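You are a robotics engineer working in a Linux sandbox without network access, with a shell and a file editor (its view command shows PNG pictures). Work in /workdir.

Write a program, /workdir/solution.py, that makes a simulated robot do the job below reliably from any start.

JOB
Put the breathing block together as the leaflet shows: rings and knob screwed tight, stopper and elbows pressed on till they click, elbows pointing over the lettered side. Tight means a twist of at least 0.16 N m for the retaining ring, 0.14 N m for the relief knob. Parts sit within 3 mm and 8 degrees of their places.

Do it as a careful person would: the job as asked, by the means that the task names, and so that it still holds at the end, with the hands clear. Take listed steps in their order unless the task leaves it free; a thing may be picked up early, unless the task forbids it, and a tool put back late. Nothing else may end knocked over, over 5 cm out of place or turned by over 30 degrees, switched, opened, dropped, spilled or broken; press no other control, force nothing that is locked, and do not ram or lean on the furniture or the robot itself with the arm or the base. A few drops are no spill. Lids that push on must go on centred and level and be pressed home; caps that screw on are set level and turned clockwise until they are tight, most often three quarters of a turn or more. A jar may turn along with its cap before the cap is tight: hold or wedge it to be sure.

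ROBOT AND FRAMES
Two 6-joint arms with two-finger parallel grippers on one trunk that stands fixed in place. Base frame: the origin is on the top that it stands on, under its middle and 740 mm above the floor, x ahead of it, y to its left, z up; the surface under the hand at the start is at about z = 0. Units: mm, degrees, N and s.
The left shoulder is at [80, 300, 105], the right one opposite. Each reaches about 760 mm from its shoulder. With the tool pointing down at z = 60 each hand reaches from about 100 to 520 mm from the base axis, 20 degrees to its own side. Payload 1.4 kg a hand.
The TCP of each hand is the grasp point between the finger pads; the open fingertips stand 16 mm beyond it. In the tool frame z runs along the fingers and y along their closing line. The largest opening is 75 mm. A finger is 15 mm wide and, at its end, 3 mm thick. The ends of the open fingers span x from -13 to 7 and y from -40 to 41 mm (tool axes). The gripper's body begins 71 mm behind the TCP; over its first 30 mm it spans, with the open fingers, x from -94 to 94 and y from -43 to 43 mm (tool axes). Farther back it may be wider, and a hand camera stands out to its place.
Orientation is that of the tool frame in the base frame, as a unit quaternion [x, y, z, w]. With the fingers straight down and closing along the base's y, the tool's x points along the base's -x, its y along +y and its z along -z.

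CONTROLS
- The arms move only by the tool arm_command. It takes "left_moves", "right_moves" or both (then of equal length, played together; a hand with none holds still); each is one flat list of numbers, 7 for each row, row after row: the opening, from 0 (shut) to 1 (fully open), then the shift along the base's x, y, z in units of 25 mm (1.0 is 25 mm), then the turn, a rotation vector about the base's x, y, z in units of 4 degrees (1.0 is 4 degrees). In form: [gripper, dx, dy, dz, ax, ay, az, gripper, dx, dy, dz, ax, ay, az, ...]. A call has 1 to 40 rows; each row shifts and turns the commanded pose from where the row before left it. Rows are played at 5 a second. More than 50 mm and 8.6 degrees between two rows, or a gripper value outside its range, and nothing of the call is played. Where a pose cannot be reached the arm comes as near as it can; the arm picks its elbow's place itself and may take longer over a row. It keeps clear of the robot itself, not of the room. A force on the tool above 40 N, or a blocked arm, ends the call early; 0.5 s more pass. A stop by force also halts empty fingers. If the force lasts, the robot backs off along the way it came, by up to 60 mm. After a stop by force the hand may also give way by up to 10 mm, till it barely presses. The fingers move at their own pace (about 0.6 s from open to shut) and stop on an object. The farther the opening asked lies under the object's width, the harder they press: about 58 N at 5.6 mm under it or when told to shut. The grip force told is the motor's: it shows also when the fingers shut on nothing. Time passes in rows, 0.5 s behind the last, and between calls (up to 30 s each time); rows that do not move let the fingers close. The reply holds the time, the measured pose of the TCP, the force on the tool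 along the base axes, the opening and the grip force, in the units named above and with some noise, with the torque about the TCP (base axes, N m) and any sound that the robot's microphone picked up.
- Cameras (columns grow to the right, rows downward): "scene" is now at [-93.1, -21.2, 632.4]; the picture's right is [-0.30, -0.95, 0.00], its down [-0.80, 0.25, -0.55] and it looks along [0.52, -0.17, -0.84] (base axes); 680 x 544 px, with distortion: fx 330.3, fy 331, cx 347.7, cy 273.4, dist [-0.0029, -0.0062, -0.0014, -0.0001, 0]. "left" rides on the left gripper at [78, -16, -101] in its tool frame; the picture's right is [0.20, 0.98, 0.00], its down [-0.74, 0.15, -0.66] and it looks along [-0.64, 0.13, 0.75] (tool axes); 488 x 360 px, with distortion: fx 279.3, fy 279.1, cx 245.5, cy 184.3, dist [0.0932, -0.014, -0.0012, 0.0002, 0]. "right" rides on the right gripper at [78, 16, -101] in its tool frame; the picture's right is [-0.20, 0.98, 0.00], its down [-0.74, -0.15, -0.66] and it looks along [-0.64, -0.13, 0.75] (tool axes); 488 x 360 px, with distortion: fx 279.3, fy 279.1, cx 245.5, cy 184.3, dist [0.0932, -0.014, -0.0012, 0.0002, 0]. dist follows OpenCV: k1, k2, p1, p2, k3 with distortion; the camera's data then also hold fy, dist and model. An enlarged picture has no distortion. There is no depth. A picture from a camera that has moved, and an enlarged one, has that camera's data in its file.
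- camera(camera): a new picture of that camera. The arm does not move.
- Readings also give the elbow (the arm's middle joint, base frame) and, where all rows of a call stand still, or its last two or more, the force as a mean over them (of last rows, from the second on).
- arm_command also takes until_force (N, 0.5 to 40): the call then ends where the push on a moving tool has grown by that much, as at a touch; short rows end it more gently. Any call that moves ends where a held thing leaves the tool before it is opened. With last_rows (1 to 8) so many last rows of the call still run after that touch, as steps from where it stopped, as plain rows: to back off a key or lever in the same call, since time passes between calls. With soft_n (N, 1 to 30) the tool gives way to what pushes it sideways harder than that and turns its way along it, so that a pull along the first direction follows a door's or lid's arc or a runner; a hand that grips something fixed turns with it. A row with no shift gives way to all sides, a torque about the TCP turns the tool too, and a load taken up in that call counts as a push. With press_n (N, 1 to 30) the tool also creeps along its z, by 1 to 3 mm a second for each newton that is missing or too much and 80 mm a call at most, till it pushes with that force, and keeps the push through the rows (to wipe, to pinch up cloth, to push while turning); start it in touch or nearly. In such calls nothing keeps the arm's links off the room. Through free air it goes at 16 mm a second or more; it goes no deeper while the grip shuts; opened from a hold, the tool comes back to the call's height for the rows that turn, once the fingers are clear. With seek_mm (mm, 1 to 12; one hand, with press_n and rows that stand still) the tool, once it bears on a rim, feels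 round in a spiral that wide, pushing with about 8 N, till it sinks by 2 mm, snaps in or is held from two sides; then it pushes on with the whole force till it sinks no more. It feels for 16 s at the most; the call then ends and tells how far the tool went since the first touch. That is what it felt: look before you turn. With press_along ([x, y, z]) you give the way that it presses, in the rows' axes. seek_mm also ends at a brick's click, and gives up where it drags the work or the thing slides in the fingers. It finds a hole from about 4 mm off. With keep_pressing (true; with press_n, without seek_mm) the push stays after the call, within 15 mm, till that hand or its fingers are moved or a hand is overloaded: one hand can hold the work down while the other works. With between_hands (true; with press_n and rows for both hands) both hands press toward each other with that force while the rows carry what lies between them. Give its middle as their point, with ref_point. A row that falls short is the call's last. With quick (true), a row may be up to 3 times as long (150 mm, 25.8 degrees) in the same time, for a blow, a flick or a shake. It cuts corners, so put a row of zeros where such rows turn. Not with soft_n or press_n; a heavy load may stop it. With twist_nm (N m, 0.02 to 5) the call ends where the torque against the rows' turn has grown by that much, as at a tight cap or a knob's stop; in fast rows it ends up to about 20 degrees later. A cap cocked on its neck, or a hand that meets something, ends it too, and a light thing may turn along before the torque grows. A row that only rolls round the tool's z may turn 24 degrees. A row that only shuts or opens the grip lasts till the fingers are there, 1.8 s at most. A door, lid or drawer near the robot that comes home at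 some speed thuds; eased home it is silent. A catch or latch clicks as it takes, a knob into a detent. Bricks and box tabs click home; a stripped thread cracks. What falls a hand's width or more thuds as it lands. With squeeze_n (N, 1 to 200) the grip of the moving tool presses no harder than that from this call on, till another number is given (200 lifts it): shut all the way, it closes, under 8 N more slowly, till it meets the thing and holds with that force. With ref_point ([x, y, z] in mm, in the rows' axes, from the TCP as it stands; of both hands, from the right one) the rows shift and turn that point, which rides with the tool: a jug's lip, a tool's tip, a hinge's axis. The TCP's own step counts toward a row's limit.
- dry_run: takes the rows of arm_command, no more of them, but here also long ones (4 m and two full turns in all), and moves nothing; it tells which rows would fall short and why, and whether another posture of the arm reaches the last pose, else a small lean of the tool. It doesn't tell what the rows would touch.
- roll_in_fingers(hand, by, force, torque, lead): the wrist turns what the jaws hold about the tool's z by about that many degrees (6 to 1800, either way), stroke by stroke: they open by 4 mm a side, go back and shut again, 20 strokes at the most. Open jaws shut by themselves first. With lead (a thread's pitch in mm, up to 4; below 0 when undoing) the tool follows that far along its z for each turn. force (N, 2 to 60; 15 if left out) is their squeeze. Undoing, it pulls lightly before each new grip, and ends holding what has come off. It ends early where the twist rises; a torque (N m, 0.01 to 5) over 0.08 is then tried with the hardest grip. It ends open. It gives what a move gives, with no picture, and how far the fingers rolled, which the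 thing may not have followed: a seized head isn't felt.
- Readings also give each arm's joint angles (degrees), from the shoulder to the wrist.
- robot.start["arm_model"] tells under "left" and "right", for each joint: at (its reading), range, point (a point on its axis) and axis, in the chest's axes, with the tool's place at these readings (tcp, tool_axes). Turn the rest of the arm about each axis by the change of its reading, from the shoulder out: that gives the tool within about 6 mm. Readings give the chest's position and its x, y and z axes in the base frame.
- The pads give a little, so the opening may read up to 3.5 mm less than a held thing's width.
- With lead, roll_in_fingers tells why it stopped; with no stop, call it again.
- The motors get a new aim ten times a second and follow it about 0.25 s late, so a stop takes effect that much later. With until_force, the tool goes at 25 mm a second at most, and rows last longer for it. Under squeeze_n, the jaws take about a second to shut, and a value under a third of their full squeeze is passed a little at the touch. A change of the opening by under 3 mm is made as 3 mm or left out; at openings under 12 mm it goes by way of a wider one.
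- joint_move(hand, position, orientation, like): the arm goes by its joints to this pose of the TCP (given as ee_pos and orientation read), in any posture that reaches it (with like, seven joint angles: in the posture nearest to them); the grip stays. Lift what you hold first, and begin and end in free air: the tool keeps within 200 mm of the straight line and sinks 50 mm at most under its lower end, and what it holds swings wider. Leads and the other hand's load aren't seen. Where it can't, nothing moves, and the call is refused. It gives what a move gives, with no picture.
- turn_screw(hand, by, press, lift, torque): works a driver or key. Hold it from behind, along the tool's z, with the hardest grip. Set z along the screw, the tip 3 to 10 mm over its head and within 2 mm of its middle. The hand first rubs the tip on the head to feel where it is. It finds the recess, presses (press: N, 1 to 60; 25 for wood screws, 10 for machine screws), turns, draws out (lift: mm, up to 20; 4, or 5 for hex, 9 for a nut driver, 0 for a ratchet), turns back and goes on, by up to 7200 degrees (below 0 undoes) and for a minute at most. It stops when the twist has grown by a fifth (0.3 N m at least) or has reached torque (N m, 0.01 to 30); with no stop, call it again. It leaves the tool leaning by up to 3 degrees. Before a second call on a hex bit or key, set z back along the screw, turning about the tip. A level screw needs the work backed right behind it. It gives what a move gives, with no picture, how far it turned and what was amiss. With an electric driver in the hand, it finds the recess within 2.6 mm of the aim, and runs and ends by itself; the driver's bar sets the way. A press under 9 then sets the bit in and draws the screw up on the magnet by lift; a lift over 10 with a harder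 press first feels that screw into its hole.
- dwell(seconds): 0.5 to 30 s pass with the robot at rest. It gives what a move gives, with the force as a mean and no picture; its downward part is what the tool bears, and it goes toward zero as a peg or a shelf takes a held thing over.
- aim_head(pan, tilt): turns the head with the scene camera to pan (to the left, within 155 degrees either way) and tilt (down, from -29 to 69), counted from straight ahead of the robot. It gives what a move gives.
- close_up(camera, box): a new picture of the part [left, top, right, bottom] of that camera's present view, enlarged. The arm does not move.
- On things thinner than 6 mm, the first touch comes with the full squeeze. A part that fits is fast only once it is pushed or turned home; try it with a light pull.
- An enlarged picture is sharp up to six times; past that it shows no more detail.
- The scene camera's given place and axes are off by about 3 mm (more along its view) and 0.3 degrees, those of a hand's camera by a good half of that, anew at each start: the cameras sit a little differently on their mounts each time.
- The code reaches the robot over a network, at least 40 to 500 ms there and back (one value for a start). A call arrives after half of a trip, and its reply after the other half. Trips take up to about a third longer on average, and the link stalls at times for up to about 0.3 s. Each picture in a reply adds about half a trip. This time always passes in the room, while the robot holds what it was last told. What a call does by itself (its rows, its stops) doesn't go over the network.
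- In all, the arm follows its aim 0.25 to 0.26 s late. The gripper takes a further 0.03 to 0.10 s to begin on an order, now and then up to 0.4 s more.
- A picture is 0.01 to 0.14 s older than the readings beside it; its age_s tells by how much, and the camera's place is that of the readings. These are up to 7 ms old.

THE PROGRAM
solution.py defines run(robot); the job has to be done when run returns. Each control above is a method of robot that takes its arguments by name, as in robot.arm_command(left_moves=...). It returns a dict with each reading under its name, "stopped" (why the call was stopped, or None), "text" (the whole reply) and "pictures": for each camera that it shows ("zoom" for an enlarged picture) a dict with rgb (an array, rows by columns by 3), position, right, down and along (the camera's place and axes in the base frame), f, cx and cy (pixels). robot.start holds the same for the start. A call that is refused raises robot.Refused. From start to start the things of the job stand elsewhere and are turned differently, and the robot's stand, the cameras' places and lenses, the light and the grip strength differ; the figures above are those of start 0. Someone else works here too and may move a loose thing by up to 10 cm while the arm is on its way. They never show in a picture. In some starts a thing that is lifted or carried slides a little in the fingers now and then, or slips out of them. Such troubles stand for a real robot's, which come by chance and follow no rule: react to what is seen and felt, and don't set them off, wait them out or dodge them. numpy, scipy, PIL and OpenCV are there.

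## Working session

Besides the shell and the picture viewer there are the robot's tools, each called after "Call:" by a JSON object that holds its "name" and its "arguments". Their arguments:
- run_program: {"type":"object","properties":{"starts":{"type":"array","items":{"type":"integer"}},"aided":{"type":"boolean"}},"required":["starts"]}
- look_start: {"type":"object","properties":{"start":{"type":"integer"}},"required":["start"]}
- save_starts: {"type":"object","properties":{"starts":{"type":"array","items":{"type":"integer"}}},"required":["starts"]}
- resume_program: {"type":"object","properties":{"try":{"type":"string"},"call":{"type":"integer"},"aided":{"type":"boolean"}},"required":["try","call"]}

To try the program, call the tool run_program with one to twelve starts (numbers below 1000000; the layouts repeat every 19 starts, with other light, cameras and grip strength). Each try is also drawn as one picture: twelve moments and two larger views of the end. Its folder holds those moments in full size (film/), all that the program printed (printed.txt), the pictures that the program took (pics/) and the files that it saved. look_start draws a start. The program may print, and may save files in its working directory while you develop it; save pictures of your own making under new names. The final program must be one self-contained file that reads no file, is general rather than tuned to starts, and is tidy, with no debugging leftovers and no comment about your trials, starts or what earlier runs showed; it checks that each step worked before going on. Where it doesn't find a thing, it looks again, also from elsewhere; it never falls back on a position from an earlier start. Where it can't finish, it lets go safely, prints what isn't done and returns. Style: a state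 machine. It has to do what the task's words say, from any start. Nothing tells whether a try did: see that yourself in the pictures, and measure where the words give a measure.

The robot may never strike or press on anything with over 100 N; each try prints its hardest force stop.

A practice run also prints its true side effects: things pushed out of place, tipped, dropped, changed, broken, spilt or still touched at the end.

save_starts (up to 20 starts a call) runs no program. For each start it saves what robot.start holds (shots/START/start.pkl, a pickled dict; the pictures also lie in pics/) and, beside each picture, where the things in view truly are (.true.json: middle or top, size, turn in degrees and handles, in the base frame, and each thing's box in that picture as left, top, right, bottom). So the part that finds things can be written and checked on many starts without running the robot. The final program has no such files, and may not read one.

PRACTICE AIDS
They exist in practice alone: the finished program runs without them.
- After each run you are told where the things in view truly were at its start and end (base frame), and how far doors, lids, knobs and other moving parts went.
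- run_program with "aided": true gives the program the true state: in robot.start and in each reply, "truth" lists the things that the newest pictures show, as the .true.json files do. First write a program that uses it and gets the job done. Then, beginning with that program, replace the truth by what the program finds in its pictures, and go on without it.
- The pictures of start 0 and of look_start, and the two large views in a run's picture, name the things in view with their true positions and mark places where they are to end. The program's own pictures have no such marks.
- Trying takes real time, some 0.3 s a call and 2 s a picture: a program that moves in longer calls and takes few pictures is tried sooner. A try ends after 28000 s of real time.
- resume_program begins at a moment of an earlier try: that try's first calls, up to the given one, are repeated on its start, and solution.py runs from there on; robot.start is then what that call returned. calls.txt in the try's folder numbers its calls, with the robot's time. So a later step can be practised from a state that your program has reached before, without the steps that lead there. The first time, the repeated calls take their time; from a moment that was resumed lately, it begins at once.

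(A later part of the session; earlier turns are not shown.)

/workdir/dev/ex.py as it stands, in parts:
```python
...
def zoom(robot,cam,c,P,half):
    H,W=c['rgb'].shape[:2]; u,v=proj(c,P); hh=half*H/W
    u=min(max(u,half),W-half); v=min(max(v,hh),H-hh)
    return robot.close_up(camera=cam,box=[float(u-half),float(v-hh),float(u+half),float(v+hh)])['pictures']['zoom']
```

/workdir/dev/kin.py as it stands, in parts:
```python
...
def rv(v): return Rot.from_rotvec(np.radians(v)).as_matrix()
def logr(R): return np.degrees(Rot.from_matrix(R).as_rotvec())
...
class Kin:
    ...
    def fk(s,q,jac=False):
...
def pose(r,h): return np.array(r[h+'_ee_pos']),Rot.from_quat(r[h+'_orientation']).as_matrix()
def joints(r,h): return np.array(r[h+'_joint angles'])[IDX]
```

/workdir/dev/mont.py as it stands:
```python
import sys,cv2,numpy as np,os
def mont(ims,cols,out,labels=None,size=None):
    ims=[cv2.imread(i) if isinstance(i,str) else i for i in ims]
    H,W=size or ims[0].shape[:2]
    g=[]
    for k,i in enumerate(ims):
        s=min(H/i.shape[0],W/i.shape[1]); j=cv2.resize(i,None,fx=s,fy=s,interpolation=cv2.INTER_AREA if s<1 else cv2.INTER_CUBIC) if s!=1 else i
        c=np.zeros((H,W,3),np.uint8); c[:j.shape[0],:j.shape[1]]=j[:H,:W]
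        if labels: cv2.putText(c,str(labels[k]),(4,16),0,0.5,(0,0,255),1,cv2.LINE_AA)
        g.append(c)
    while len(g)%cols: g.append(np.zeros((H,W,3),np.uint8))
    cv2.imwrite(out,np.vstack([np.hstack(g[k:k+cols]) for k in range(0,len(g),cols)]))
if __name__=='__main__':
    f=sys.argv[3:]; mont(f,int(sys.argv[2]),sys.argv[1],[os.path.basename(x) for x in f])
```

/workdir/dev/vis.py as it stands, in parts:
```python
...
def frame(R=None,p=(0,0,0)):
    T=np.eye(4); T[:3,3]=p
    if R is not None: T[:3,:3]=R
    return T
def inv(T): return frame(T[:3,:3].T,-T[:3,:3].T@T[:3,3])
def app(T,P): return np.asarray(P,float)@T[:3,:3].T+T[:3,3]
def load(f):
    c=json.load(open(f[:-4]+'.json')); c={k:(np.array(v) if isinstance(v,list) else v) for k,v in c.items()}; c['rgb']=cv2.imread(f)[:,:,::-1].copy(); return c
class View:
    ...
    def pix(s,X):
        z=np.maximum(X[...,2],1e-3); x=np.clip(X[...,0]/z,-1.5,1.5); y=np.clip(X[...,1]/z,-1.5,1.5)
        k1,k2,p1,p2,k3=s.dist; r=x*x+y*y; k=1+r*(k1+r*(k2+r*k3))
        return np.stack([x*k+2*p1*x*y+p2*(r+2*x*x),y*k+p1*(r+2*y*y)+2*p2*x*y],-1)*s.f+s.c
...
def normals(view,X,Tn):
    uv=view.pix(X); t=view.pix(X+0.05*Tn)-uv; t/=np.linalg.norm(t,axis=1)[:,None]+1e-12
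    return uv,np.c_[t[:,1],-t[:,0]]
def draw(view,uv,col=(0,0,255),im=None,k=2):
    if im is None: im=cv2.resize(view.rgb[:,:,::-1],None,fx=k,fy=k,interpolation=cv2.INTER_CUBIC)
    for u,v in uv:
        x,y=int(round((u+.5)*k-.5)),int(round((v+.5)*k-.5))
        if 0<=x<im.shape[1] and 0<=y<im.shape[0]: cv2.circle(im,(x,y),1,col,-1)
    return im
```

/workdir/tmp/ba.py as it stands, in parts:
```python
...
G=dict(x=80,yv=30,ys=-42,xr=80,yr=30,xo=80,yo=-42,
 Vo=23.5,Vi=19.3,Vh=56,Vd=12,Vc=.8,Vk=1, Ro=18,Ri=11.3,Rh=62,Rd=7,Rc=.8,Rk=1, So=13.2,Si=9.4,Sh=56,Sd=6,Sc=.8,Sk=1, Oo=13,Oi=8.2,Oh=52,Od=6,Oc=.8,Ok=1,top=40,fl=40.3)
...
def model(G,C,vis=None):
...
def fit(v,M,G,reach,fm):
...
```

View /workdir/tmp/m.png

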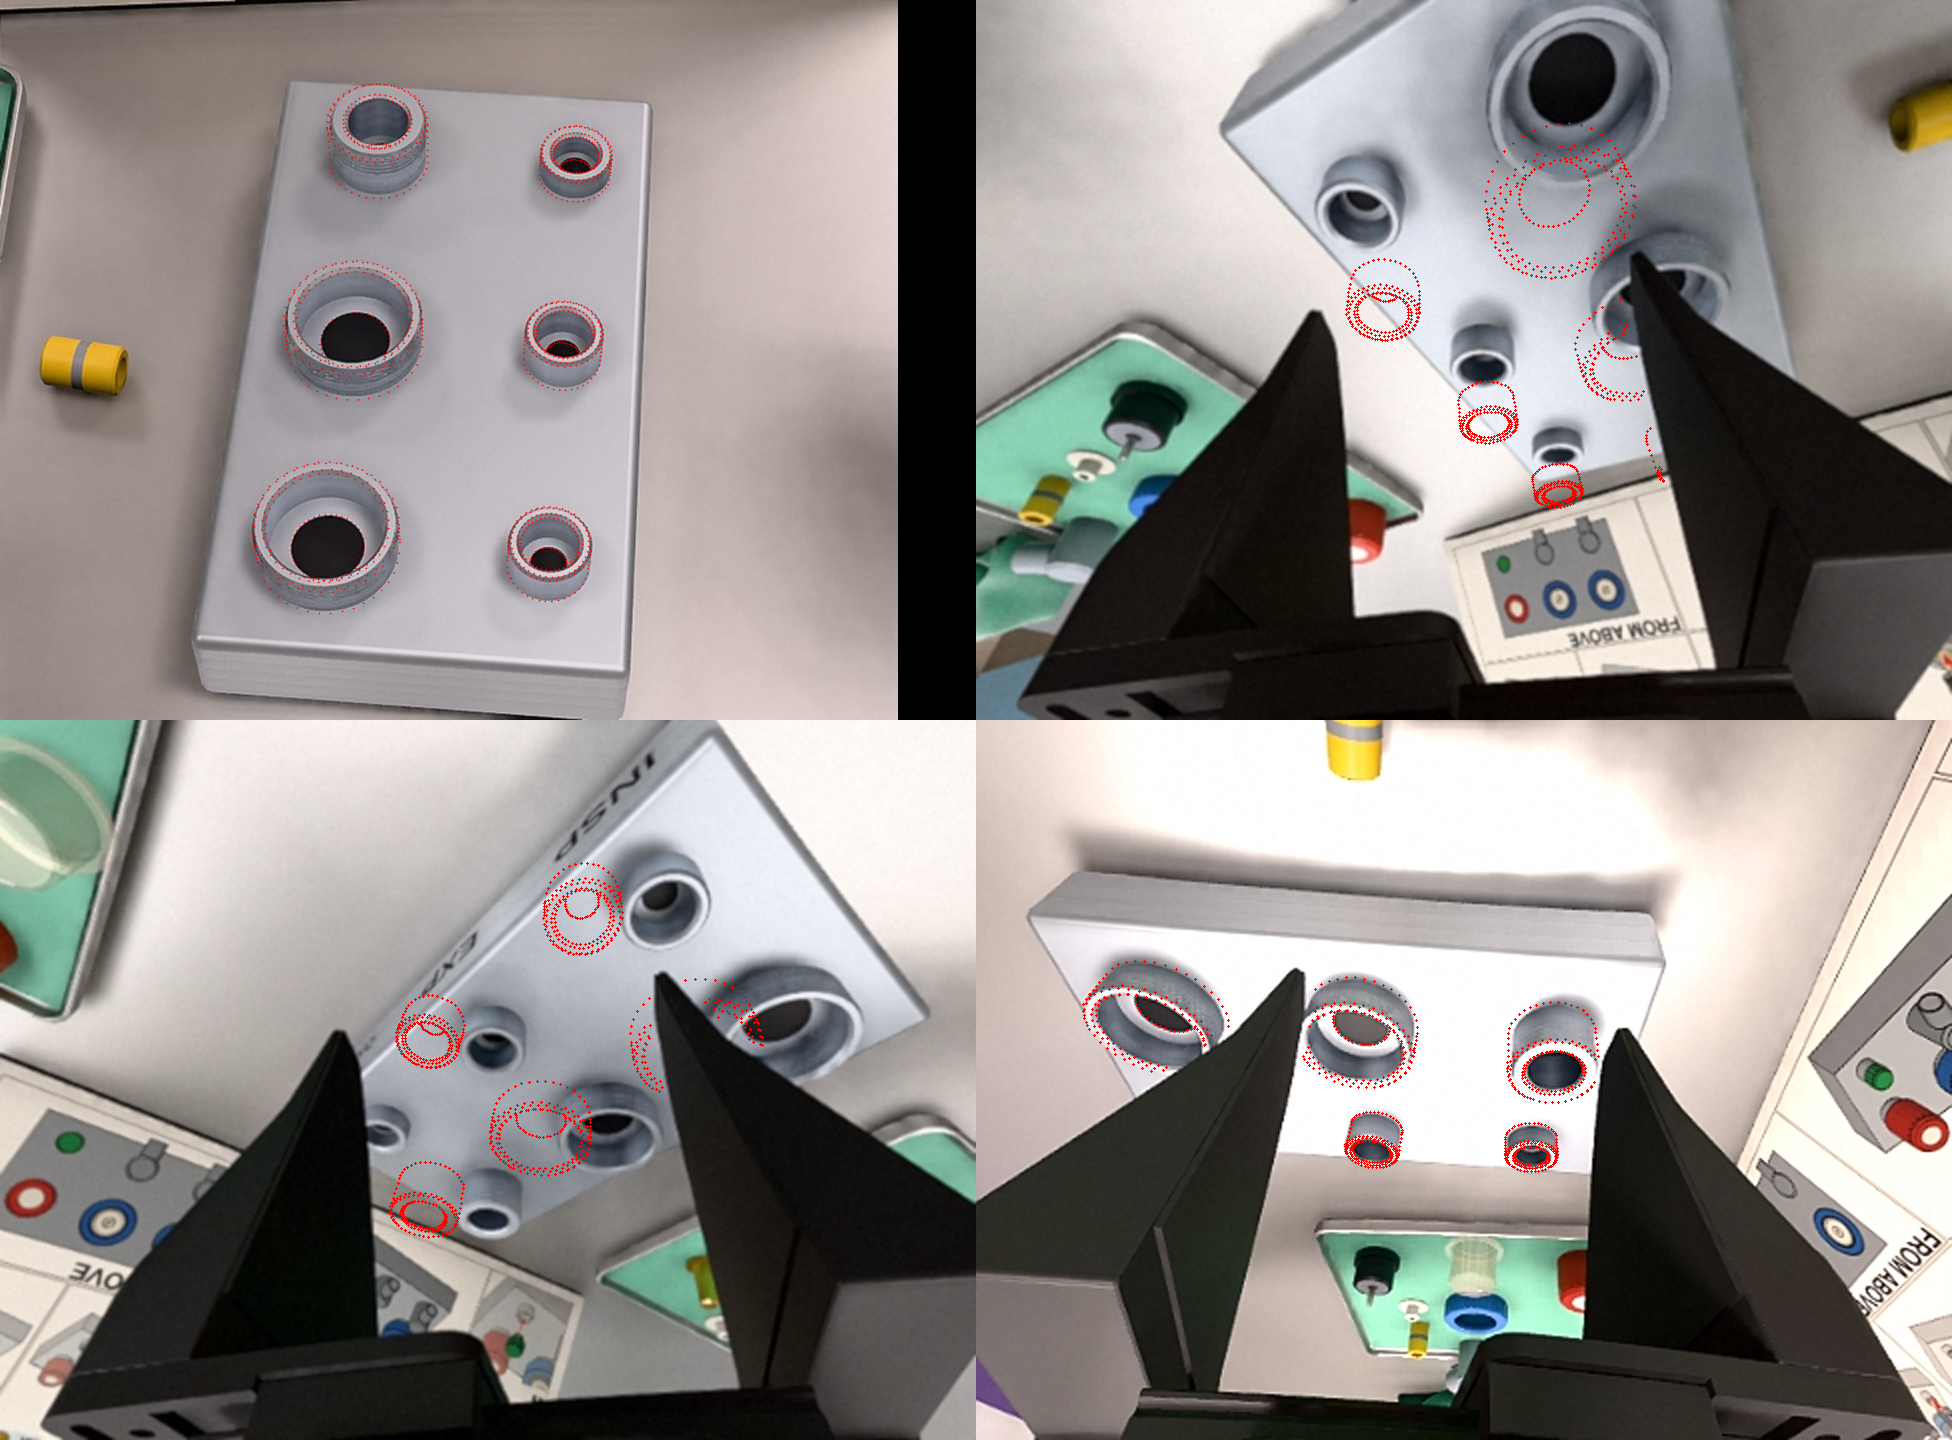

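```bash
cd /workdir; cat >> dev/vis.py <<'EOF'
def channels(v,spread=1.5,bins=8):
    xx=(v.gx*v.gx).mean(-1); yy=(v.gy*v.gy).mean(-1); xy=(v.gx*v.gy).mean(-1)
    g=np.sqrt(xx+yy); s=np.maximum(g-1,0); s=s/(s+4); a=np.arctan2(2*xy,xx-yy)
    out=[]
    for k in range(bins):
        c=np.cos(a-2*np.pi*k/bins)
        out.append(cv2.GaussianBlur((s*(np.maximum(c,0)**2-0.25)).astype(np.float32),(0,0),spread))
    return out
def shifts(ch,uv,n,rad):
    b=np.round(np.arctan2(n[:,1],n[:,0])/np.pi*len(ch)).astype(int)%len(ch)
    pad=[np.pad(c,rad) for c in ch]; S=np.zeros((2*rad+1,)*2,np.float32)
    for (x,y),k in zip(np.round(uv).astype(int),b): S+=pad[k][y:y+2*rad+1,x:x+2*rad+1]
    return S/len(uv)
EOF
cat > tmp/ba2.py <<'EOF'
import sys; sys.path[:0]=['dev','tmp']
from ba import *
V=pickle.load(open('tmp/V.pkl','rb'))
G.update(Vh=54,Sh=54,Oh=50)
for d in V:
    v=d['v']; ch=channels(v,2.5); best=None
    for roll in (-4,0,4):
      for sc in (-10,0,10):
        M=frame(rv([0,0,roll]),[0,0,sc])@inv(v.T)@d['B']
        P,T,I,vis=model(G,inv(M)[:3,3]); X=app(M,P); uv,n=normals(v,X,T@M[:3,:3].T); vis&=(uv>3).all(1)&(uv<[v.w-4,v.h-4]).all(1)
        S=shifts(ch,uv[vis][::2],n[vis][::2],60); y,x=np.unravel_index(S.argmax(),S.shape)
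        if best is None or S.max()>best[0]: best=(S.max(),frame(rv(np.degrees([-(y-60)/v.f[0],(x-60)/v.f[0],0]))*1)@M)
    d['M'],d['s'],*_=fit(v,best[1],G,14,d['fm'])
print(np.array([d['s'] for d in V]))
keys=[k for k in G if k not in('x','top','yv','ys')]+['ys']
for it in range(6):
    H=np.zeros((len(keys),)*2); b=np.zeros(len(keys))
    for d in V:
        v=d['v']; M,d['s'],vis,tg,n,k=fit(v,d['M'],G,6,d['fm']); d['M']=M
        if d['s']<.2: continue
        C=inv(M)[:3,3]; X=app(M,model(G,C,vis)[0][vis]); uv=v.pix(X); e=((tg-uv)*n).sum(1); c=X.mean(0)
        w=np.exp(-e**2/(2*(1.2 if it<3 else .6)**2))*(k>0.001)
        J=np.stack([((v.pix(X+u*.01)-uv)*n).sum(1)/.01 for u in np.eye(3)]+[((v.pix(X+np.cross(u,X-c)*np.radians(.01))-uv)*n).sum(1)/.01 for u in np.eye(3)],1)
        K=np.stack([((v.pix(app(M,model({**G,q:G[q]+.01},C,vis)[0][vis]))-uv)*n).sum(1)/.01 for q in keys],1)
        s=np.sqrt(w)[:,None]; J,K,e=J*s,K*s,e*s[:,0]
        K=K-J@np.linalg.lstsq(J,K,rcond=None)[0]; H+=K.T@K; b+=K.T@e
    x=np.linalg.solve(H+np.eye(len(keys)),b)
    for q,u in zip(keys,x): G[q]+=u*1.3
    print({k:round(float(u),2) for k,u in G.items()},np.mean([d['s'] for d in V]))
ims=[]
for d in V:
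    E=d['B']@inv(d['M']); print(d['h'],round(d['s'],2),E[:3,3]-d['v'].T[:3,3],logr(E[:3,:3]@d['v'].T[:3,:3].T))
pickle.dump((V,G),open('tmp/V2.pkl','wb'))
EOF
time python3 tmp/ba2.py | tail -53
```

```text
{'x': 80.0, 'yv': 30.0, 'ys': -40.34, 'xr': 80.02, 'yr': 30.05, 'xo': 80.08, 'yo': -40.36, 'Vo': 22.81, 'Vi': 18.98, 'Vh': 54.89, 'Vd': 11.46, 'Vc': 0.97, 'Vk': 0.51, 'Ro': 16.77, 'Ri': 10.65, 'Rh': 61.46, 'Rd': 6.63, 'Rc': 0.75, 'Rk': 1.04, 'So': 13.31, 'Si': 9.29, 'Sh': 53.66, 'Sd': 5.66, 'Sc': 0.96, 'Sk': 0.9, 'Oo': 12.29, 'Oi': 8.3, 'Oh': 49.76, 'Od': 5.73, 'Oc': 0.17, 'Ok': 0.98, 'top': 40.0, 'fl': 39.97} 0.4021675959409675
{'x': 80.0, 'yv': 30.0, 'ys': -40.23, 'xr': 80.04, 'yr': 30.03, 'xo': 80.04, 'yo': -40.27, 'Vo': 22.77, 'Vi': 18.84, 'Vh': 55.22, 'Vd': 11.47, 'Vc': 0.91, 'Vk': 0.6, 'Ro': 16.73, 'Ri': 10.6, 'Rh': 61.46, 'Rd': 6.65, 'Rc': 0.89, 'Rk': 1.04, 'So': 13.31, 'Si': 9.25, 'Sh': 53.68, 'Sd': 5.67, 'Sc': 1.0, 'Sk': 0.95, 'Oo': 12.25, 'Oi': 8.28, 'Oh': 49.77, 'Od': 5.72, 'Oc': 0.14, 'Ok': 1.0, 'top': 40.0, 'fl': 40.04} 0.43200702818234693
{'x': 80.0, 'yv': 30.0, 'ys': -40.2, 'xr': 80.03, 'yr': 30.02, 'xo': 80.01, 'yo': -40.24, 'Vo': 22.71, 'Vi': 18.7, 'Vh': 55.42, 'Vd': 11.48, 'Vc': 0.82, 'Vk': 0.74, 'Ro': 16.72, 'Ri': 10.61, 'Rh': 61.46, 'Rd': 6.66, 'Rc': 0.92, 'Rk': 1.02, 'So': 13.31, 'Si': 9.24, 'Sh': 53.73, 'Sd': 5.67, 'Sc': 1.02, 'Sk': 0.97, 'Oo': 12.22, 'Oi': 8.28, 'Oh': 49.79, 'Od': 5.71, 'Oc': 0.13, 'Ok': 1.0, 'top': 40.0, 'fl': 40.1} 0.4417150984827286
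scene 0.47 [  7.31  -0.76 -13.61] [-0.25 -0.16  0.17]
right 0.4 [ 18.93 -11.29 -11.18] [-4.35  1.89 -2.61]
right 0.43 [16.18 -6.42 -6.26] [-4.25  1.9  -2.64]
right 0.43 [17.26 -8.98 -8.08] [-4.19  2.26 -2.81]
right 0.43 [12.56 -4.99 -1.72] [-4.11  2.07 -2.81]
right 0.41 [19.86 -8.35 -6.87] [-4.24  1.21 -2.82]
right 0.44 [16.02 -5.8  -4.92] [-4.4   2.56 -2.8 ]
right 0.43 [16.1  -5.67 -3.43] [-4.24  2.46 -2.99]
right 0.46 [13.66 -5.97 -2.26] [-4.05  2.11 -2.93]
right 0.44 [ 6.71 -6.89 -3.62] [-3.83  2.05 -2.71]
right 0.39 [ 8.26 -2.71 -0.88] [-3.43  3.52 -2.37]
right 0.42 [ 5.81 -7.96 -2.87] [-3.54  2.78 -2.94]
right 0.44 [14.4  -3.27 -1.64] [-3.86  2.1  -2.77]
right 0.45 [ 6.87 -4.03 -0.1 ] [-3.93  2.9  -2.6 ]
right 0.44 [12.84 -3.25 -1.14] [-3.72  2.35 -2.87]
right 0.4 [ 3.89 -2.49 -2.48] [-2.65  4.09 -2.43]
right 0.42 [19.24 -8.45 -9.94] [-4.19  2.38 -2.85]
left 0.48 [-1.38 -0.37 -5.4 ] [1.4  0.74 1.9 ]
left 0.47 [-0.01 -0.37 -5.38] [1.42 0.68 1.99]
left 0.51 [10.4   8.02 -8.52] [1.22 0.32 2.05]
left 0.46 [-1.53 -2.95 -5.24] [1.32 0.93 1.78]
left 0.49 [ 6.66 -0.07 -5.46] [1.28 0.74 1.97]
left 0.53 [ 0.47 -2.84 -4.29] [1.52 0.96 1.83]
left 0.48 [ 8.43  1.86 -6.97] [1.62 0.61 1.95]
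left 0.44 [ 1.37 -1.38 -4.75] [1.44 0.49 1.93]
scene 0.51 [  9.42  -4.66 -17.45] [ 0.24 -0.21  0.17]
right 0.4 [ 1.07  4.34 -9.83] [ 0.77 -1.54 -1.79]
right 0.43 [ -0.26   4.34 -10.28] [ 0.94 -1.88 -1.89]
right 0.43 [ -2.87   6.91 -11.22] [ 1.06 -1.54 -1.81]
right 0.4 [  0.75   5.54 -11.23] [ 1.16 -1.64 -1.89]
right 0.43 [ -0.4    4.72 -11.03] [ 0.43 -1.9  -2.02]
right 0.41 [ -0.4    5.26 -10.81] [ 0.63 -1.69 -2.1 ]
right 0.44 [ -1.39   5.94 -11.38] [ 1.2  -1.38 -1.94]
right 0.38 [-7.2   3.74 -7.66] [ 1.11 -1.12 -1.71]
right 0.42 [-2.73  6.9  -8.59] [ 1.17 -1.14 -1.52]
right 0.42 [-5.07  2.96 -7.11] [ 0.89 -0.87 -2.02]
right 0.42 [ -1.98   6.36 -11.7 ] [ 1.07 -1.9  -1.87]
right 0.46 [-5.64  5.79 -8.71] [ 0.99 -1.22 -1.75]
right 0.43 [ -2.07   6.51 -11.18] [ 1.02 -1.65 -1.9 ]
right 0.46 [-4.85  6.65 -8.07] [ 0.83 -0.96 -1.63]
right 0.42 [  0.56   4.31 -10.6 ] [ 0.45 -1.72 -1.97]
right 0.41 [  0.58   4.76 -10.57] [ 1.07 -1.7  -2.01]
left 0.48 [-7.98 -4.99 -3.32] [-0.   -1.14  2.18]
left 0.47 [-6.79 -5.79 -4.49] [-0.13 -0.99  2.11]
left 0.47 [ 2.68 -3.84 -6.16] [-0.77 -0.95  2.15]
left 0.47 [-8.23 -7.4  -3.69] [ 0.06 -1.19  2.04]
left 0.45 [-1.5  -8.18 -6.15] [-0.61 -0.76  2.15]
left 0.46 [-5.89 -7.87 -4.05] [-0.15 -0.95  2.  ]
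left 0.44 [ 0.22 -6.83 -6.68] [-0.3  -0.85  2.17]
left 0.44 [-5.81 -7.1  -5.59] [-0.4  -1.01  2.01]
real	0m35.093s
user	0m58.910s
sys	0m0.747s
```

```bash
cd /workdir; cat > tmp/ba3.py <<'EOF'
import sys,os; sys.path[:0]=['dev','tmp']
from ba import *
V,G=pickle.load(open('tmp/V2.pkl','rb'))
G.update(Vh=56,Sh=54,Oh=50,Rh=62,ys=-40,yo=-40,xo=80,xr=80,yr=30,Oo=13,Oc=1,Vo=22.6,Vc=1,Vk=1,fl=40.3)
Z=[]
for run in ('runs/005_start4','runs/005_start5'):
    for f in sorted(glob.glob(run+'/pics/*zoom.png')):
        v=View(load(f))
        d=[d for d in V if d['run']==run and np.linalg.norm(d['v'].T[:3,3]-v.T[:3,3])<2][0]
        M=inv(v.T)@d['v'].T@d['M']
        fm=None if d['h']=='scene' else None
        Z.append(dict(v=v,M=M,fm=fm,f=f))
keys=[k for k in G if k not in('x','top','yv')]
for it in range(6):
    H=np.zeros((len(keys),)*2); b=np.zeros(len(keys))
    for d in Z:
        v=d['v']
        try: M,d['s'],vis,tg,n,k=fit(v,d['M'],G,6,d['fm'])
        except Exception: d['s']=0; continue
        d['M']=M; d['vis']=vis
        if d['s']<.2: continue
        C=inv(M)[:3,3]; X=app(M,model(G,C,vis)[0][vis]); uv=v.pix(X); e=((tg-uv)*n).sum(1); c=X.mean(0)
        w=np.exp(-e**2/(2*(1.5 if it<3 else .7)**2))*(k>0.001)
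        J=np.stack([((v.pix(X+u*.01)-uv)*n).sum(1)/.01 for u in np.eye(3)]+[((v.pix(X+np.cross(u,X-c)*np.radians(.01))-uv)*n).sum(1)/.01 for u in np.eye(3)],1)
        K=np.stack([((v.pix(app(M,model({**G,q:G[q]+.01},C,vis)[0][vis]))-uv)*n).sum(1)/.01 for q in keys],1)
        s=np.sqrt(w)[:,None]; J,K,e=J*s,K*s,e*s[:,0]
        K=K-J@np.linalg.lstsq(J,K,rcond=None)[0]; H+=K.T@K; b+=K.T@e
    x=np.linalg.solve(H+np.eye(len(keys)),b)
    for q,u in zip(keys,x): G[q]+=u*1.3
print({k:round(float(u),2) for k,u in G.items()},np.array([d['s'] for d in Z]))
ims=[draw(d['v'],d['v'].pix(app(d['M'],model(G,inv(d['M'])[:3,3])[0][d['vis']]))) for d in (Z[4],Z[14],Z[7],Z[12])]
mont(ims,2,'tmp/m.png')
pickle.dump(G,open('tmp/G.pkl','wb'))
EOF
time python3 tmp/ba3.py | tail -53
```

```text
{'x': 80.0, 'yv': 30.0, 'ys': -40.23, 'xr': 80.0, 'yr': 30.01, 'xo': 80.02, 'yo': -40.27, 'Vo': 22.6, 'Vi': 18.46, 'Vh': 55.43, 'Vd': 11.6, 'Vc': 0.78, 'Vk': 1.17, 'Ro': 16.71, 'Ri': 10.67, 'Rh': 61.28, 'Rd': 6.66, 'Rc': 0.93, 'Rk': 1.17, 'So': 13.21, 'Si': 9.29, 'Sh': 53.53, 'Sd': 5.77, 'Sc': 1.05, 'Sk': 1.18, 'Oo': 12.73, 'Oi': 8.32, 'Oh': 49.62, 'Od': 5.76, 'Oc': 0.67, 'Ok': 1.18, 'top': 40.0, 'fl': 40.02} [0.59 0.61 0.45 0.39 0.7  0.49 0.45 0.55 0.52 0.45 0.45 0.42 0.35 0.58 0.53 0.42 0.42 0.59 0.57 0.55 0.55 0.5  0.5  0.44 0.44 0.45]
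real	0m11.754s
user	0m22.438s
sys	0m0.299s
```

View /workdir/tmp/m.png

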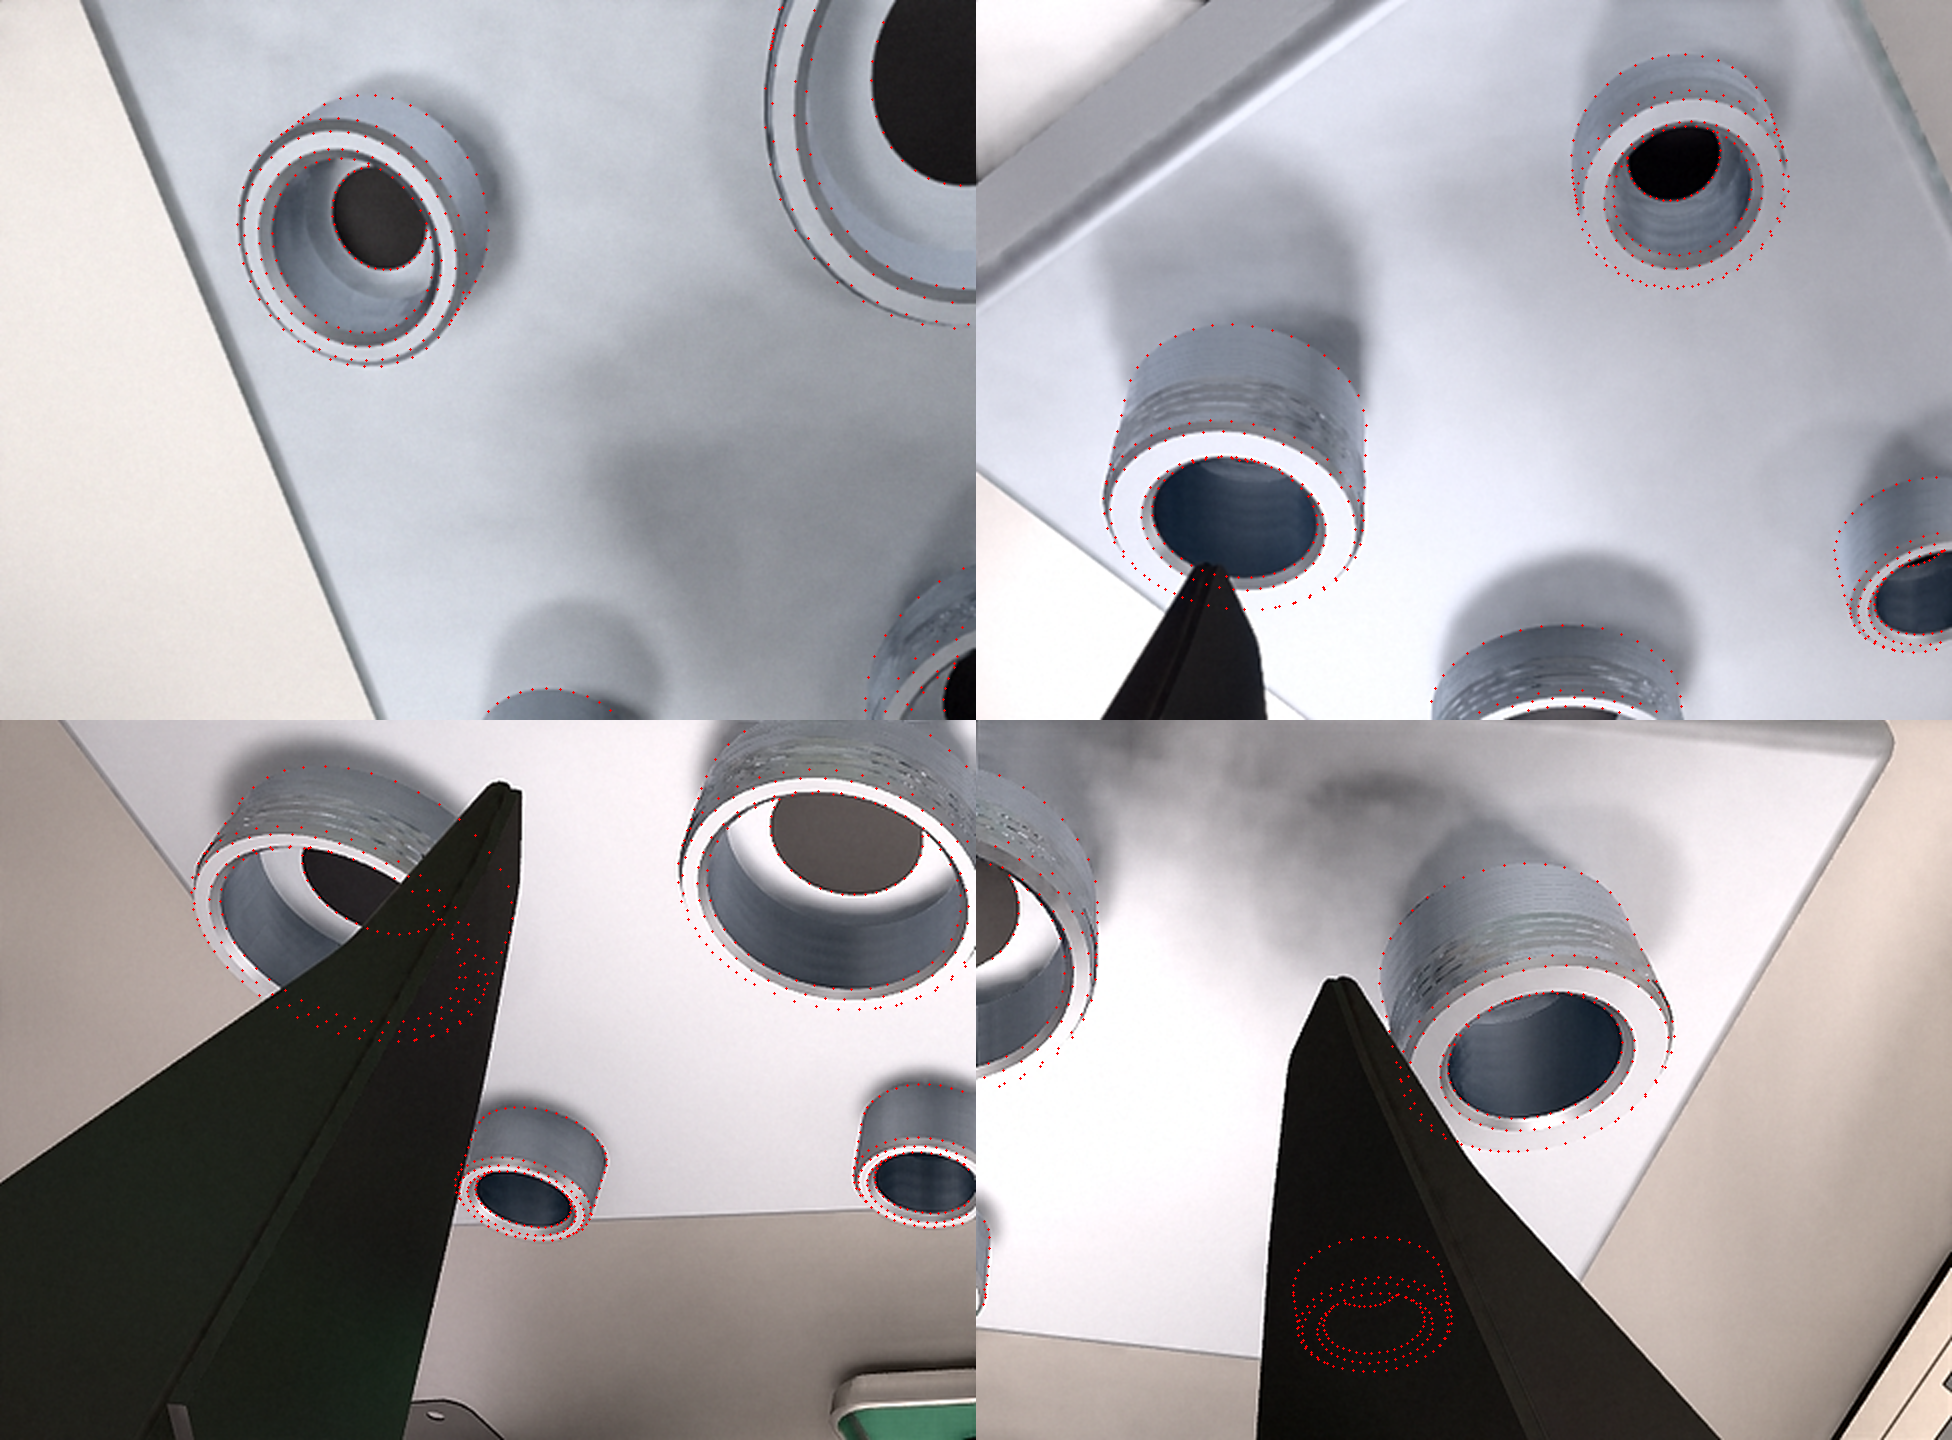

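```bash
cd /workdir; cat > tmp/cal.py <<'EOF'
import sys,os; sys.path[:0]=['dev','tmp']
from ba import *
from scipy.optimize import least_squares
V,_=pickle.load(open('tmp/V2.pkl','rb')); G=pickle.load(open('tmp/G.pkl','rb'))
for k in ('top','fl','Vh','Rh','Sh','Oh'): G[k]+=.45
G['top']=40.2
for d in V: d['M']=fit(d['v'],d['M'],G,6,d['fm'])[0]
D={}
for run in ('runs/005_start4','runs/005_start5'):
  st=pickle.load(open(run+'/log.pkl','rb'))['start']
  for h in ('right','left'):
    K=Kin(st,h); W=[d for d in V if d['run']==run and d['h']==h]
    mount=[inv(frame(*pose(d['r'],h)[::-1]))@d['v'].T for d in W]
    Mt=frame(Rot.from_matrix([m[:3,:3] for m in mount]).mean().as_matrix(),np.mean([m[:3,3] for m in mount],0))
    print(run,h,'mount',Mt[:3,3],np.std([m[:3,3] for m in mount],0),Mt[:3,:3].T.round(4).tolist())
    out=[]
    for d in W:
        T=d['v'].T@inv(Mt); q=K.ik(T[:3,3],T[:3,:3],joints(d['r'],h))
        E=d['B']@inv(d['M'])@inv(Mt); qt=K.ik(E[:3,3],E[:3,:3],q)
        print('  q',q.round(0),'dq',qt-q,'lag',d['q']-q)
        out.append((q,inv(d['M']),d['q']))
    D[run,h]=(K,Mt,d['B'],out)
pickle.dump(D,open('tmp/D.pkl','wb'))
EOF
time python3 tmp/cal.py | sed 's/  */ /g'
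```

```text
runs/005_start4 right mount [ 77.71 16.51 -100.96] [0.18 0.15 0.17] [[-0.2031, 0.9792, 0.0], [-0.7388, -0.1532, -0.6563], [-0.6426, -0.1333, 0.7545]]
 q [58. 18. 84. 75. 98. 79.] dq [-3.6 1.9 -0.4 3.04 0.41 -1.03] lag [ 0.02 -0.08 -0.19 -0.07 0.32 0.56]
 q [51. 28. 71. 83. 91. 57.] dq [-2.73 2.71 -2.19 3.91 1.04 -0.03] lag [ 0.04 0.19 -0.22 0.52 -0.33 -0.29]
 q [53. 24. 72. 80. 95. 61.] dq [-3.22 2.33 -1.2 3.5 0.45 -0.44] lag [ 0.21 -0.11 -0.2 -0.07 0.51 0.53]
 q [54. 11. 90. 73. 95. 3.] dq [-3.16 3.19 -1.66 2.94 0.62 -0.41] lag [-0.06 -0.18 0.09 -0.51 -0.3 -0.44]
 q [62. 19. 79. 82. 98. 55.] dq [-3.92 1.68 -0.15 2.38 0.8 -1.11] lag [ 0.23 0.38 -0.26 0.34 0.61 0.53]
 q [48. 25. 74. 79. 85. 50.] dq [-2.78 3.14 -2.73 4.59 0.91 0.01] lag [ 0.11 0.57 -0.53 0.09 -0.52 -0.4 ]
 q [50. 22. 81. 75. 90. 37.] dq [-3.11 3.2 -2.46 4.04 0.66 -0.16] lag [ 0.18 -0.28 0.07 -0.44 0.34 -0.36]
 q [54. 16. 85. 72. 96. 15.] dq [-3.22 3.03 -1.85 3.29 0.47 -0.34] lag [ 0.27 -0.19 -0.02 -0.38 0.55 -0.2 ]
 q [ 52. 20. 82. 74. 96. -71.] dq [-1.78 3.46 -2.82 3.87 0.77 0.94] lag [ 0.05 0.25 -0.22 0.31 -0.22 -0.17]
 q [ 42. -3. 109. 58. 84. -21.] dq [-2.42 4.1 -2.04 2.59 0.02 0. ] lag [-0.14 -0. -0.05 -0.35 -0.42 0.51]
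 q [ 45. 19. 83. 76. 86. -73.] dq [-1.96 3.32 -2.55 3.38 0.31 0.91] lag [ 0.21 0.31 -0.19 0.34 0.65 -0.14]
 q [49. 19. 81. 81. 92. 17.] dq [-2.86 3.59 -2.83 3.61 0.86 -0.05] lag [ 0.07 -0.02 -0.2 0.47 0.4 0.72]
 q [ 46. 18. 86. 70. 88. -39.] dq [-1.93 3.99 -3.41 4.22 0.48 0.55] lag [ 0.11 -0.08 0.02 -0.56 -0.32 -0.4 ]
 q [48. 15. 87. 75. 91. 6.] dq [-2.83 3.71 -2.72 3.46 0.7 0.03] lag [ 0.08 -0.14 0.16 0.26 0.35 0.64]
 q [ 33. 15. 86. 74. 79. -59.] dq [-1.23 3.89 -3.04 3.58 -0.01 1.32] lag [ 0.05 0.11 0.04 -0.52 -0.38 -0.36]
 q [52. 17. 82. 78. 86. 72.] dq [-3.55 2.38 -1.04 3.5 0.48 -0.78] lag [ 0.24 0.43 -0.31 0.33 0.37 0.6 ]
runs/005_start4 left mount [ 77.46 -17.45 -100.24] [0.17 0.16 0.16] [[0.2028, 0.9792, 0.0007], [-0.7382, 0.1533, -0.6569], [-0.6434, 0.1327, 0.754]]
 q [ 43. 26. 72. 83. 80. -78.] dq [ 0.15 1.69 -0.86 0.51 0.63 2.13] lag [-0.13 0.11 -0.02 0.38 -0.43 -0.54]
 q [ 47. 26. 75. 79. 85. -59.] dq [-0.28 1.97 -1.11 0.72 0.46 1.7 ] lag [ 0.16 -0.18 0.02 -0.37 0.55 0.84]
 q [ 62. 27. 69. 83. 100. 83.] dq [-1.87 -0.57 2.6 -0.59 0.3 0.18] lag [ 0.15 0.13 -0.05 0.15 0.55 0.68]
 q [ 38. 27. 68. 83. 83. -69.] dq [ 0.33 1.99 -1.23 0.75 0.52 2.11] lag [ 0.05 0.54 -0.72 0.67 -0.29 -0.6 ]
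 q [53. 9. 93. 71. 94. 3.] dq [-1.52 1.93 -0.61 0.45 0.29 0.39] lag [ 0.03 0.06 -0.19 -0.17 0.33 0.56]
 q [ 42. 8. 95. 69. 79. -50.] dq [ 0.05 2.29 -1.19 0.57 0.8 1.75] lag [ 0.14 0.04 -0.18 -0.29 -0.18 -0.43]
 q [53. 17. 81. 78. 84. 26.] dq [-1.74 1.43 -0. 0.54 0.46 0.18] lag [-0.03 0.51 -0.52 0.53 0.37 0.61]
 q [ 50. 26. 76. 78. 90. -35.] dq [-0.51 2.04 -1.24 0.87 0.5 1.38] lag [-0.06 0.42 -0.54 0.18 0.32 -0.64]
runs/005_start5 right mount [ 77.74 16.59 -100.9 ] [0.14 0.17 0.17] [[-0.2028, 0.9792, -0.0003], [-0.738, -0.153, -0.6573], [-0.6436, -0.1331, 0.7537]]
 q [62. 21. 79. 77. 98. 79.] dq [ 0.38 -0.8 2.93 -3.33 1.16 2.1 ] lag [ 0.01 -0.1 0.07 -0.51 0.41 0.33]
 q [57. 27. 67. 81. 95. 63.] dq [ 0.49 -1.22 3.44 -3.62 1.36 2.3 ] lag [-0.01 0.28 0.11 -0.01 -0.24 -0.87]
 q [57. 15. 85. 74. 94. 3.] dq [ 0.61 -0.09 1.85 -3.18 1.03 2.31] lag [ 0.18 -0.31 0.13 -0.35 -0.07 -0.61]
 q [65. 23. 74. 84. 97. 54.] dq [ 0.25 -0.62 2.66 -3.41 1.14 2.17] lag [ 0.19 0.35 -0.33 0.51 0.43 0.67]
 q [51. 29. 69. 81. 85. 50.] dq [ 0.39 -0.95 2.95 -3.48 1.42 2.35] lag [-0.02 0.59 -0.53 -0.06 -0.48 -0.6 ]
 q [54. 25. 77. 76. 90. 37.] dq [ 0.26 -0.63 2.48 -3.24 1.15 2.31] lag [ 0.06 -0.15 -0.17 -0.06 0.34 -0.66]
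 q [57. 20. 81. 73. 96. 15.] dq [ 0.28 -0.37 2.28 -3.37 0.86 2.16] lag [ 0.18 -0.19 -0.02 -0.22 0.58 -0.56]
 q [ 56. 24. 77. 76. 96. -71.] dq [ 1.05 -0.03 1.54 -2.63 0.58 2.71] lag [-0.07 0.4 -0.57 0.62 -0.21 -0.71]
 q [ 46. 1. 106. 58. 84. -21.] dq [ 0.98 -0.18 1.62 -3.27 0.91 2.39] lag [-0.06 -0.27 -0.06 -0.25 -0.3 0.35]
 q [ 49. 22. 79. 77. 86. -72.] dq [ 0.77 0.03 1.25 -2.5 0.44 2.75] lag [ 0.01 0.18 -0.27 0.53 0.22 -0.8 ]
 q [52. 23. 76. 83. 92. 17.] dq [ 0.48 -0.62 2.38 -3.56 0.92 2.37] lag [ 0.21 -0.17 0.46 -0.17 0.41 0.6 ]
 q [ 50. 21. 82. 71. 88. -39.] dq [ 0.91 -0.22 1.73 -3.02 0.77 2.53] lag [ 0.07 -0.48 0.53 -0.55 -0.17 -0.43]
 q [51. 18. 83. 76. 91. 6.] dq [ 0.47 -0.35 2.02 -3.34 0.87 2.31] lag [ 0.13 -0.38 0.26 0.22 0.27 0.58]
 q [ 37. 18. 83. 74. 80. -58.] dq [ 0.97 -0.34 1.93 -3.25 0.23 2.55] lag [-0.14 -0.21 0.04 -0.18 -0.49 -0.67]
 q [55. 21. 76. 80. 86. 72.] dq [ 0.45 -0.88 2.9 -3.36 1.41 2.34] lag [0.2 0.23 0.16 0.13 0.48 0.78]
 q [61. 24. 75. 80. 97. 55.] dq [ 0.23 -0.88 2.87 -3.41 1.12 2.22] lag [ 0.3 0.09 0.17 -0.45 0.67 -0.35]
runs/005_start5 left mount [ 77.76 -17.3 -100.25] [0.09 0.21 0.12] [[0.2033, 0.9791, -0.0008], [-0.7386, 0.1529, -0.6566], [-0.6427, 0.1341, 0.7543]]
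 q [ 40. 20. 80. 81. 81. -78.] dq [ 1.28 -0.56 1.61 -2.54 0.64 3.49] lag [ 0.06 -0.11 0.01 -0.32 -0.56 -0.6 ]
 q [ 45. 20. 83. 77. 84. -59.] dq [ 1. -0.16 1.13 -2.22 0.52 3.15] lag [ 0.09 -0.26 0.38 -0.67 0.61 0.53]
 q [ 61. 21. 78. 81. 100. 84.] dq [ 0.02 -0.72 2.11 -2.24 0.39 2.24] lag [ 0.11 -0.07 0.13 0.07 0.54 0.56]
 q [ 36. 21. 76. 81. 84. -70.] dq [ 1.42 -0.26 1.36 -2.24 0.65 3.3 ] lag [-0.09 -0.25 0.3 -0.02 -0.48 -0.56]
 q [52. 4. 98. 71. 93. 3.] dq [ 0.49 0.34 0.68 -1.98 0.6 2.64] lag [ 0.14 -0.37 0.4 -0.47 0.69 0.71]
 q [ 40. 3. 101. 69. 79. -50.] dq [ 1.53 -0.04 0.86 -2.26 0.99 3.52] lag [-0.11 -0.31 0.32 -0.58 -0.54 -0.82]
 q [52. 12. 88. 77. 84. 26.] dq [ 0.1 -0.11 1.2 -2.2 0.58 2.22] lag [ 0.09 -0.07 0.14 0.11 0.38 0.6 ]
 q [ 49. 20. 84. 76. 90. -35.] dq [ 0.88 0.22 0.57 -1.78 0.5 2.88] lag [-0.03 0.13 -0.03 -0.47 0.63 -0.86]
real	0m2.597s
user	0m2.400s
sys	0m0.379s
```

```bash
cd /workdir; cat > tmp/cal2.py <<'EOF'
import sys,os; sys.path[:0]=['dev','tmp']
from ex import *
from vis import *
from scipy.optimize import least_squares
D=pickle.load(open('tmp/D.pkl','rb'))
def grav(K,q):
    p,R,J=K.fk(q,True)
    # crude: wrist mass at 120 mm behind the TCP, forearm and upper arm
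    c=p+R@np.array([-30,0,-110.]); ax=J[3:].T
    Jc=J[:3]+np.cross(ax,c-p).T*np.pi/180
    t=-Jc[2]*180/np.pi*9.81e-3*1.0
    a2=np.radians(q[1]); a3=np.radians(q[1]+q[2]-13.76)
    t[1]+=9.81e-3*(1.0*(264*np.sin(a2)+150*np.sin(a3))+1.2*132*np.sin(a2)); t[2]+=9.81e-3*150*np.sin(a3)
    return t
for key,(K,Mt,B,out) in D.items():
  print(key)
  for use in ('', 'g','b','gb'):
    def res(x,full=False):
        Bm=frame(rv([0,0,x[14]]),[x[12],x[13],0]+B[:3,3])@frame(B[:3,:3]); e=[]
        for q,E,qc in out:
            qq=q+x[:6]+('g' in use)*x[15:21]*grav(K,q)+('b' in use)*x[21:27]*np.tanh((qc-q)/np.array([.1,.2,.2,.3,.3,.3]))
            p,R=K.fk(qq); T=frame(R,p)@frame(rv(x[9:12]),x[6:9]); Tm=Bm@E@inv(Mt)
            e.append(np.r_[Tm[:3,3]-T[:3,3],logr(Tm[:3,:3]@T[:3,:3].T)])
        e=np.array(e)
        if full: return e
        return np.r_[(e/[.2,.2,.2,.1,.1,.1]).ravel(),x[:6]/2,x[6:9]/5,x[9:12]/3,x[12:14]/.3,x[14]/.3,x[15:21]/1,x[21:]/.5]
    x=least_squares(res,np.zeros(27)).x; e=res(x,True)
    print(' ',use,'rms',e.std(0),'off',x[:6],'mount',x[6:12],'B',x[12:15],'g',x[15:21] if 'g' in use else '','b',x[21:] if 'b' in use else '')
EOF
time python3 tmp/cal2.py | sed 's/  */ /g'
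```

```text
('runs/005_start4', 'right')
 rms [1.04 0.86 1.01 0.24 0.15 0.16] off [-2.29 0.76 -0.15 3.87 0.34 0.71] mount [-5.24 -0.91 5.52 0.24 0.02 1.85] B [-4.38 -4.57 -2.13] g b 
 g rms [1.06 0.92 0.65 0.27 0.2 0.17] off [-2.31 2.92 -4.44 4.8 0.3 0.65] mount [-5.67 -1.02 7.89 0.33 -0.19 1.74] B [-2.61 -2.57 -1.97] g [ 0. -0.23 0.7 0.65 -1.44 -0.23] b 
 b rms [0.68 0.62 1.02 0.28 0.15 0.13] off [-2.19 1.02 -1.03 4.52 0.29 0.83] mount [-5.1 -0.71 7.95 0.3 0.02 2.06] B [-3.82 -3.86 -2.44] g b [-0.14 -0.1 0.02 -0.23 0.09 0.02]
 gb rms [0.74 0.72 0.61 0.28 0.22 0.14] off [-2.19 3.06 -5.07 4.84 0.29 0.8 ] mount [-5.99 -0.71 7.68 0.33 -0.28 1.99] B [-2.18 -1.98 -2.34] g [-0. -0.23 0.82 -0.8 -2.31 0.08] b [-0.15 -0.06 -0. -0.26 0.07 0.02]
('runs/005_start4', 'left')
 rms [0.66 0.65 0.41 0.08 0.09 0.1 ] off [-0.68 0.23 0.78 0.6 0.36 0.37] mount [-6.36 2.59 3.22 -0.16 0.17 -1.55] B [-0.47 0.4 0.7 ] g b 
 g rms [0.62 0.57 0.39 0.08 0.06 0.1 ] off [-0.68 0.17 -1.36 0.81 0.37 0.29] mount [-5.85 2.82 4.44 -0.14 0.29 -1.43] B [-0.46 0.44 0.5 ] g [-0. 0.01 0.47 -1.19 2.14 0.09] b 
 b rms [0.62 0.53 0.42 0.12 0.13 0.07] off [-0.7 0.3 0.78 0.49 0.31 0.43] mount [-6.3 2.34 2.8 -0.17 0.24 -1.61] B [-0.3 0.17 0.83] g b [ 0.05 -0.04 -0.05 0.02 0.13 0.07]
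 gb rms [0.58 0.46 0.39 0.14 0.07 0.07] off [-0.7 0.23 -1.05 0.79 0.31 0.34] mount [-5.65 2.6 4.47 -0.13 0.38 -1.48] B [-0.3 0.22 0.61] g [ 0. 0.01 0.36 -1.05 2.32 0.08] b [ 0.04 -0.04 -0.03 -0.01 0.15 0.05]
('runs/005_start5', 'right')
 rms [0.56 0.61 0.71 0.14 0.12 0.18] off [ 0.76 -0.45 1.52 -2.18 0.86 0.62] mount [-3.38 -0.6 3.59 -0.02 -0.49 1.56] B [0.51 0.57 0.4 ] g b 
 g rms [0.54 0.61 0.67 0.14 0.11 0.18] off [ 0.77 -0.86 4.17 -2.41 0.87 0.63] mount [-3.34 -0.59 2.9 -0.03 -0.47 1.57] B [0.07 0. 0.39] g [ 0. 0.04 -0.58 0.3 0.11 0.19] b 
 b rms [0.48 0.61 0.7 0.14 0.14 0.16] off [ 0.77 -0.39 1.47 -2.21 0.86 0.64] mount [-3.25 -0.5 3.42 -0.02 -0.47 1.57] B [0.65 0.76 0.37] g b [-0.06 0.01 0.01 -0.02 0.04 0.03]
 gb rms [0.47 0.61 0.66 0.14 0.13 0.16] off [ 0.77 -0.78 4.18 -2.44 0.87 0.63] mount [-3.22 -0.51 2.65 -0.04 -0.46 1.57] B [0.26 0.25 0.38] g [ 0. 0.04 -0.59 0.2 0.12 0.29] b [-0.05 -0.01 -0. -0.03 0.04 0.03]
('runs/005_start5', 'left')
 rms [0.44 0.56 0.58 0.09 0.13 0.11] off [ 0.67 -0.58 1.45 -1.88 0.47 0.73] mount [-4.12 0.24 1.51 -0.18 0.03 -1.7 ] B [ 0.33 -0.31 -0.31] g b 
 g rms [0.42 0.45 0.48 0.13 0.07 0.11] off [ 0.67 -1.35 -0.25 -2.08 0.46 0.63] mount [-3.88 0.55 1.41 -0.15 0.16 -1.57] B [ 0.05 0.07 -0.54] g [ 0. 0.1 0.5 -1.59 1.3 0.09] b 
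 b rms [0.34 0.34 0.57 0.08 0.13 0.04] off [ 0.73 -0.53 1.55 -2. 0.49 0.67] mount [-3.83 0.39 0.79 -0.15 0.03 -1.61] B [ 0.49 -0.45 -0.48] g b [-0.17 -0.06 -0.06 0.05 -0.02 -0.01]
 gb rms [0.27 0.25 0.46 0.12 0.08 0.04] off [ 0.73 -1.19 1.03 -2.25 0.47 0.6 ] mount [-3.69 0.63 0.42 -0.13 0.14 -1.52] B [ 0.26 -0.14 -0.65] g [-0. 0.09 0.19 -1.67 0.96 0.07] b [-0.16 -0.04 0.04 0.04 -0.01 -0.02]
real	0m15.596s
user	0m15.776s
sys	0m0.020s
```

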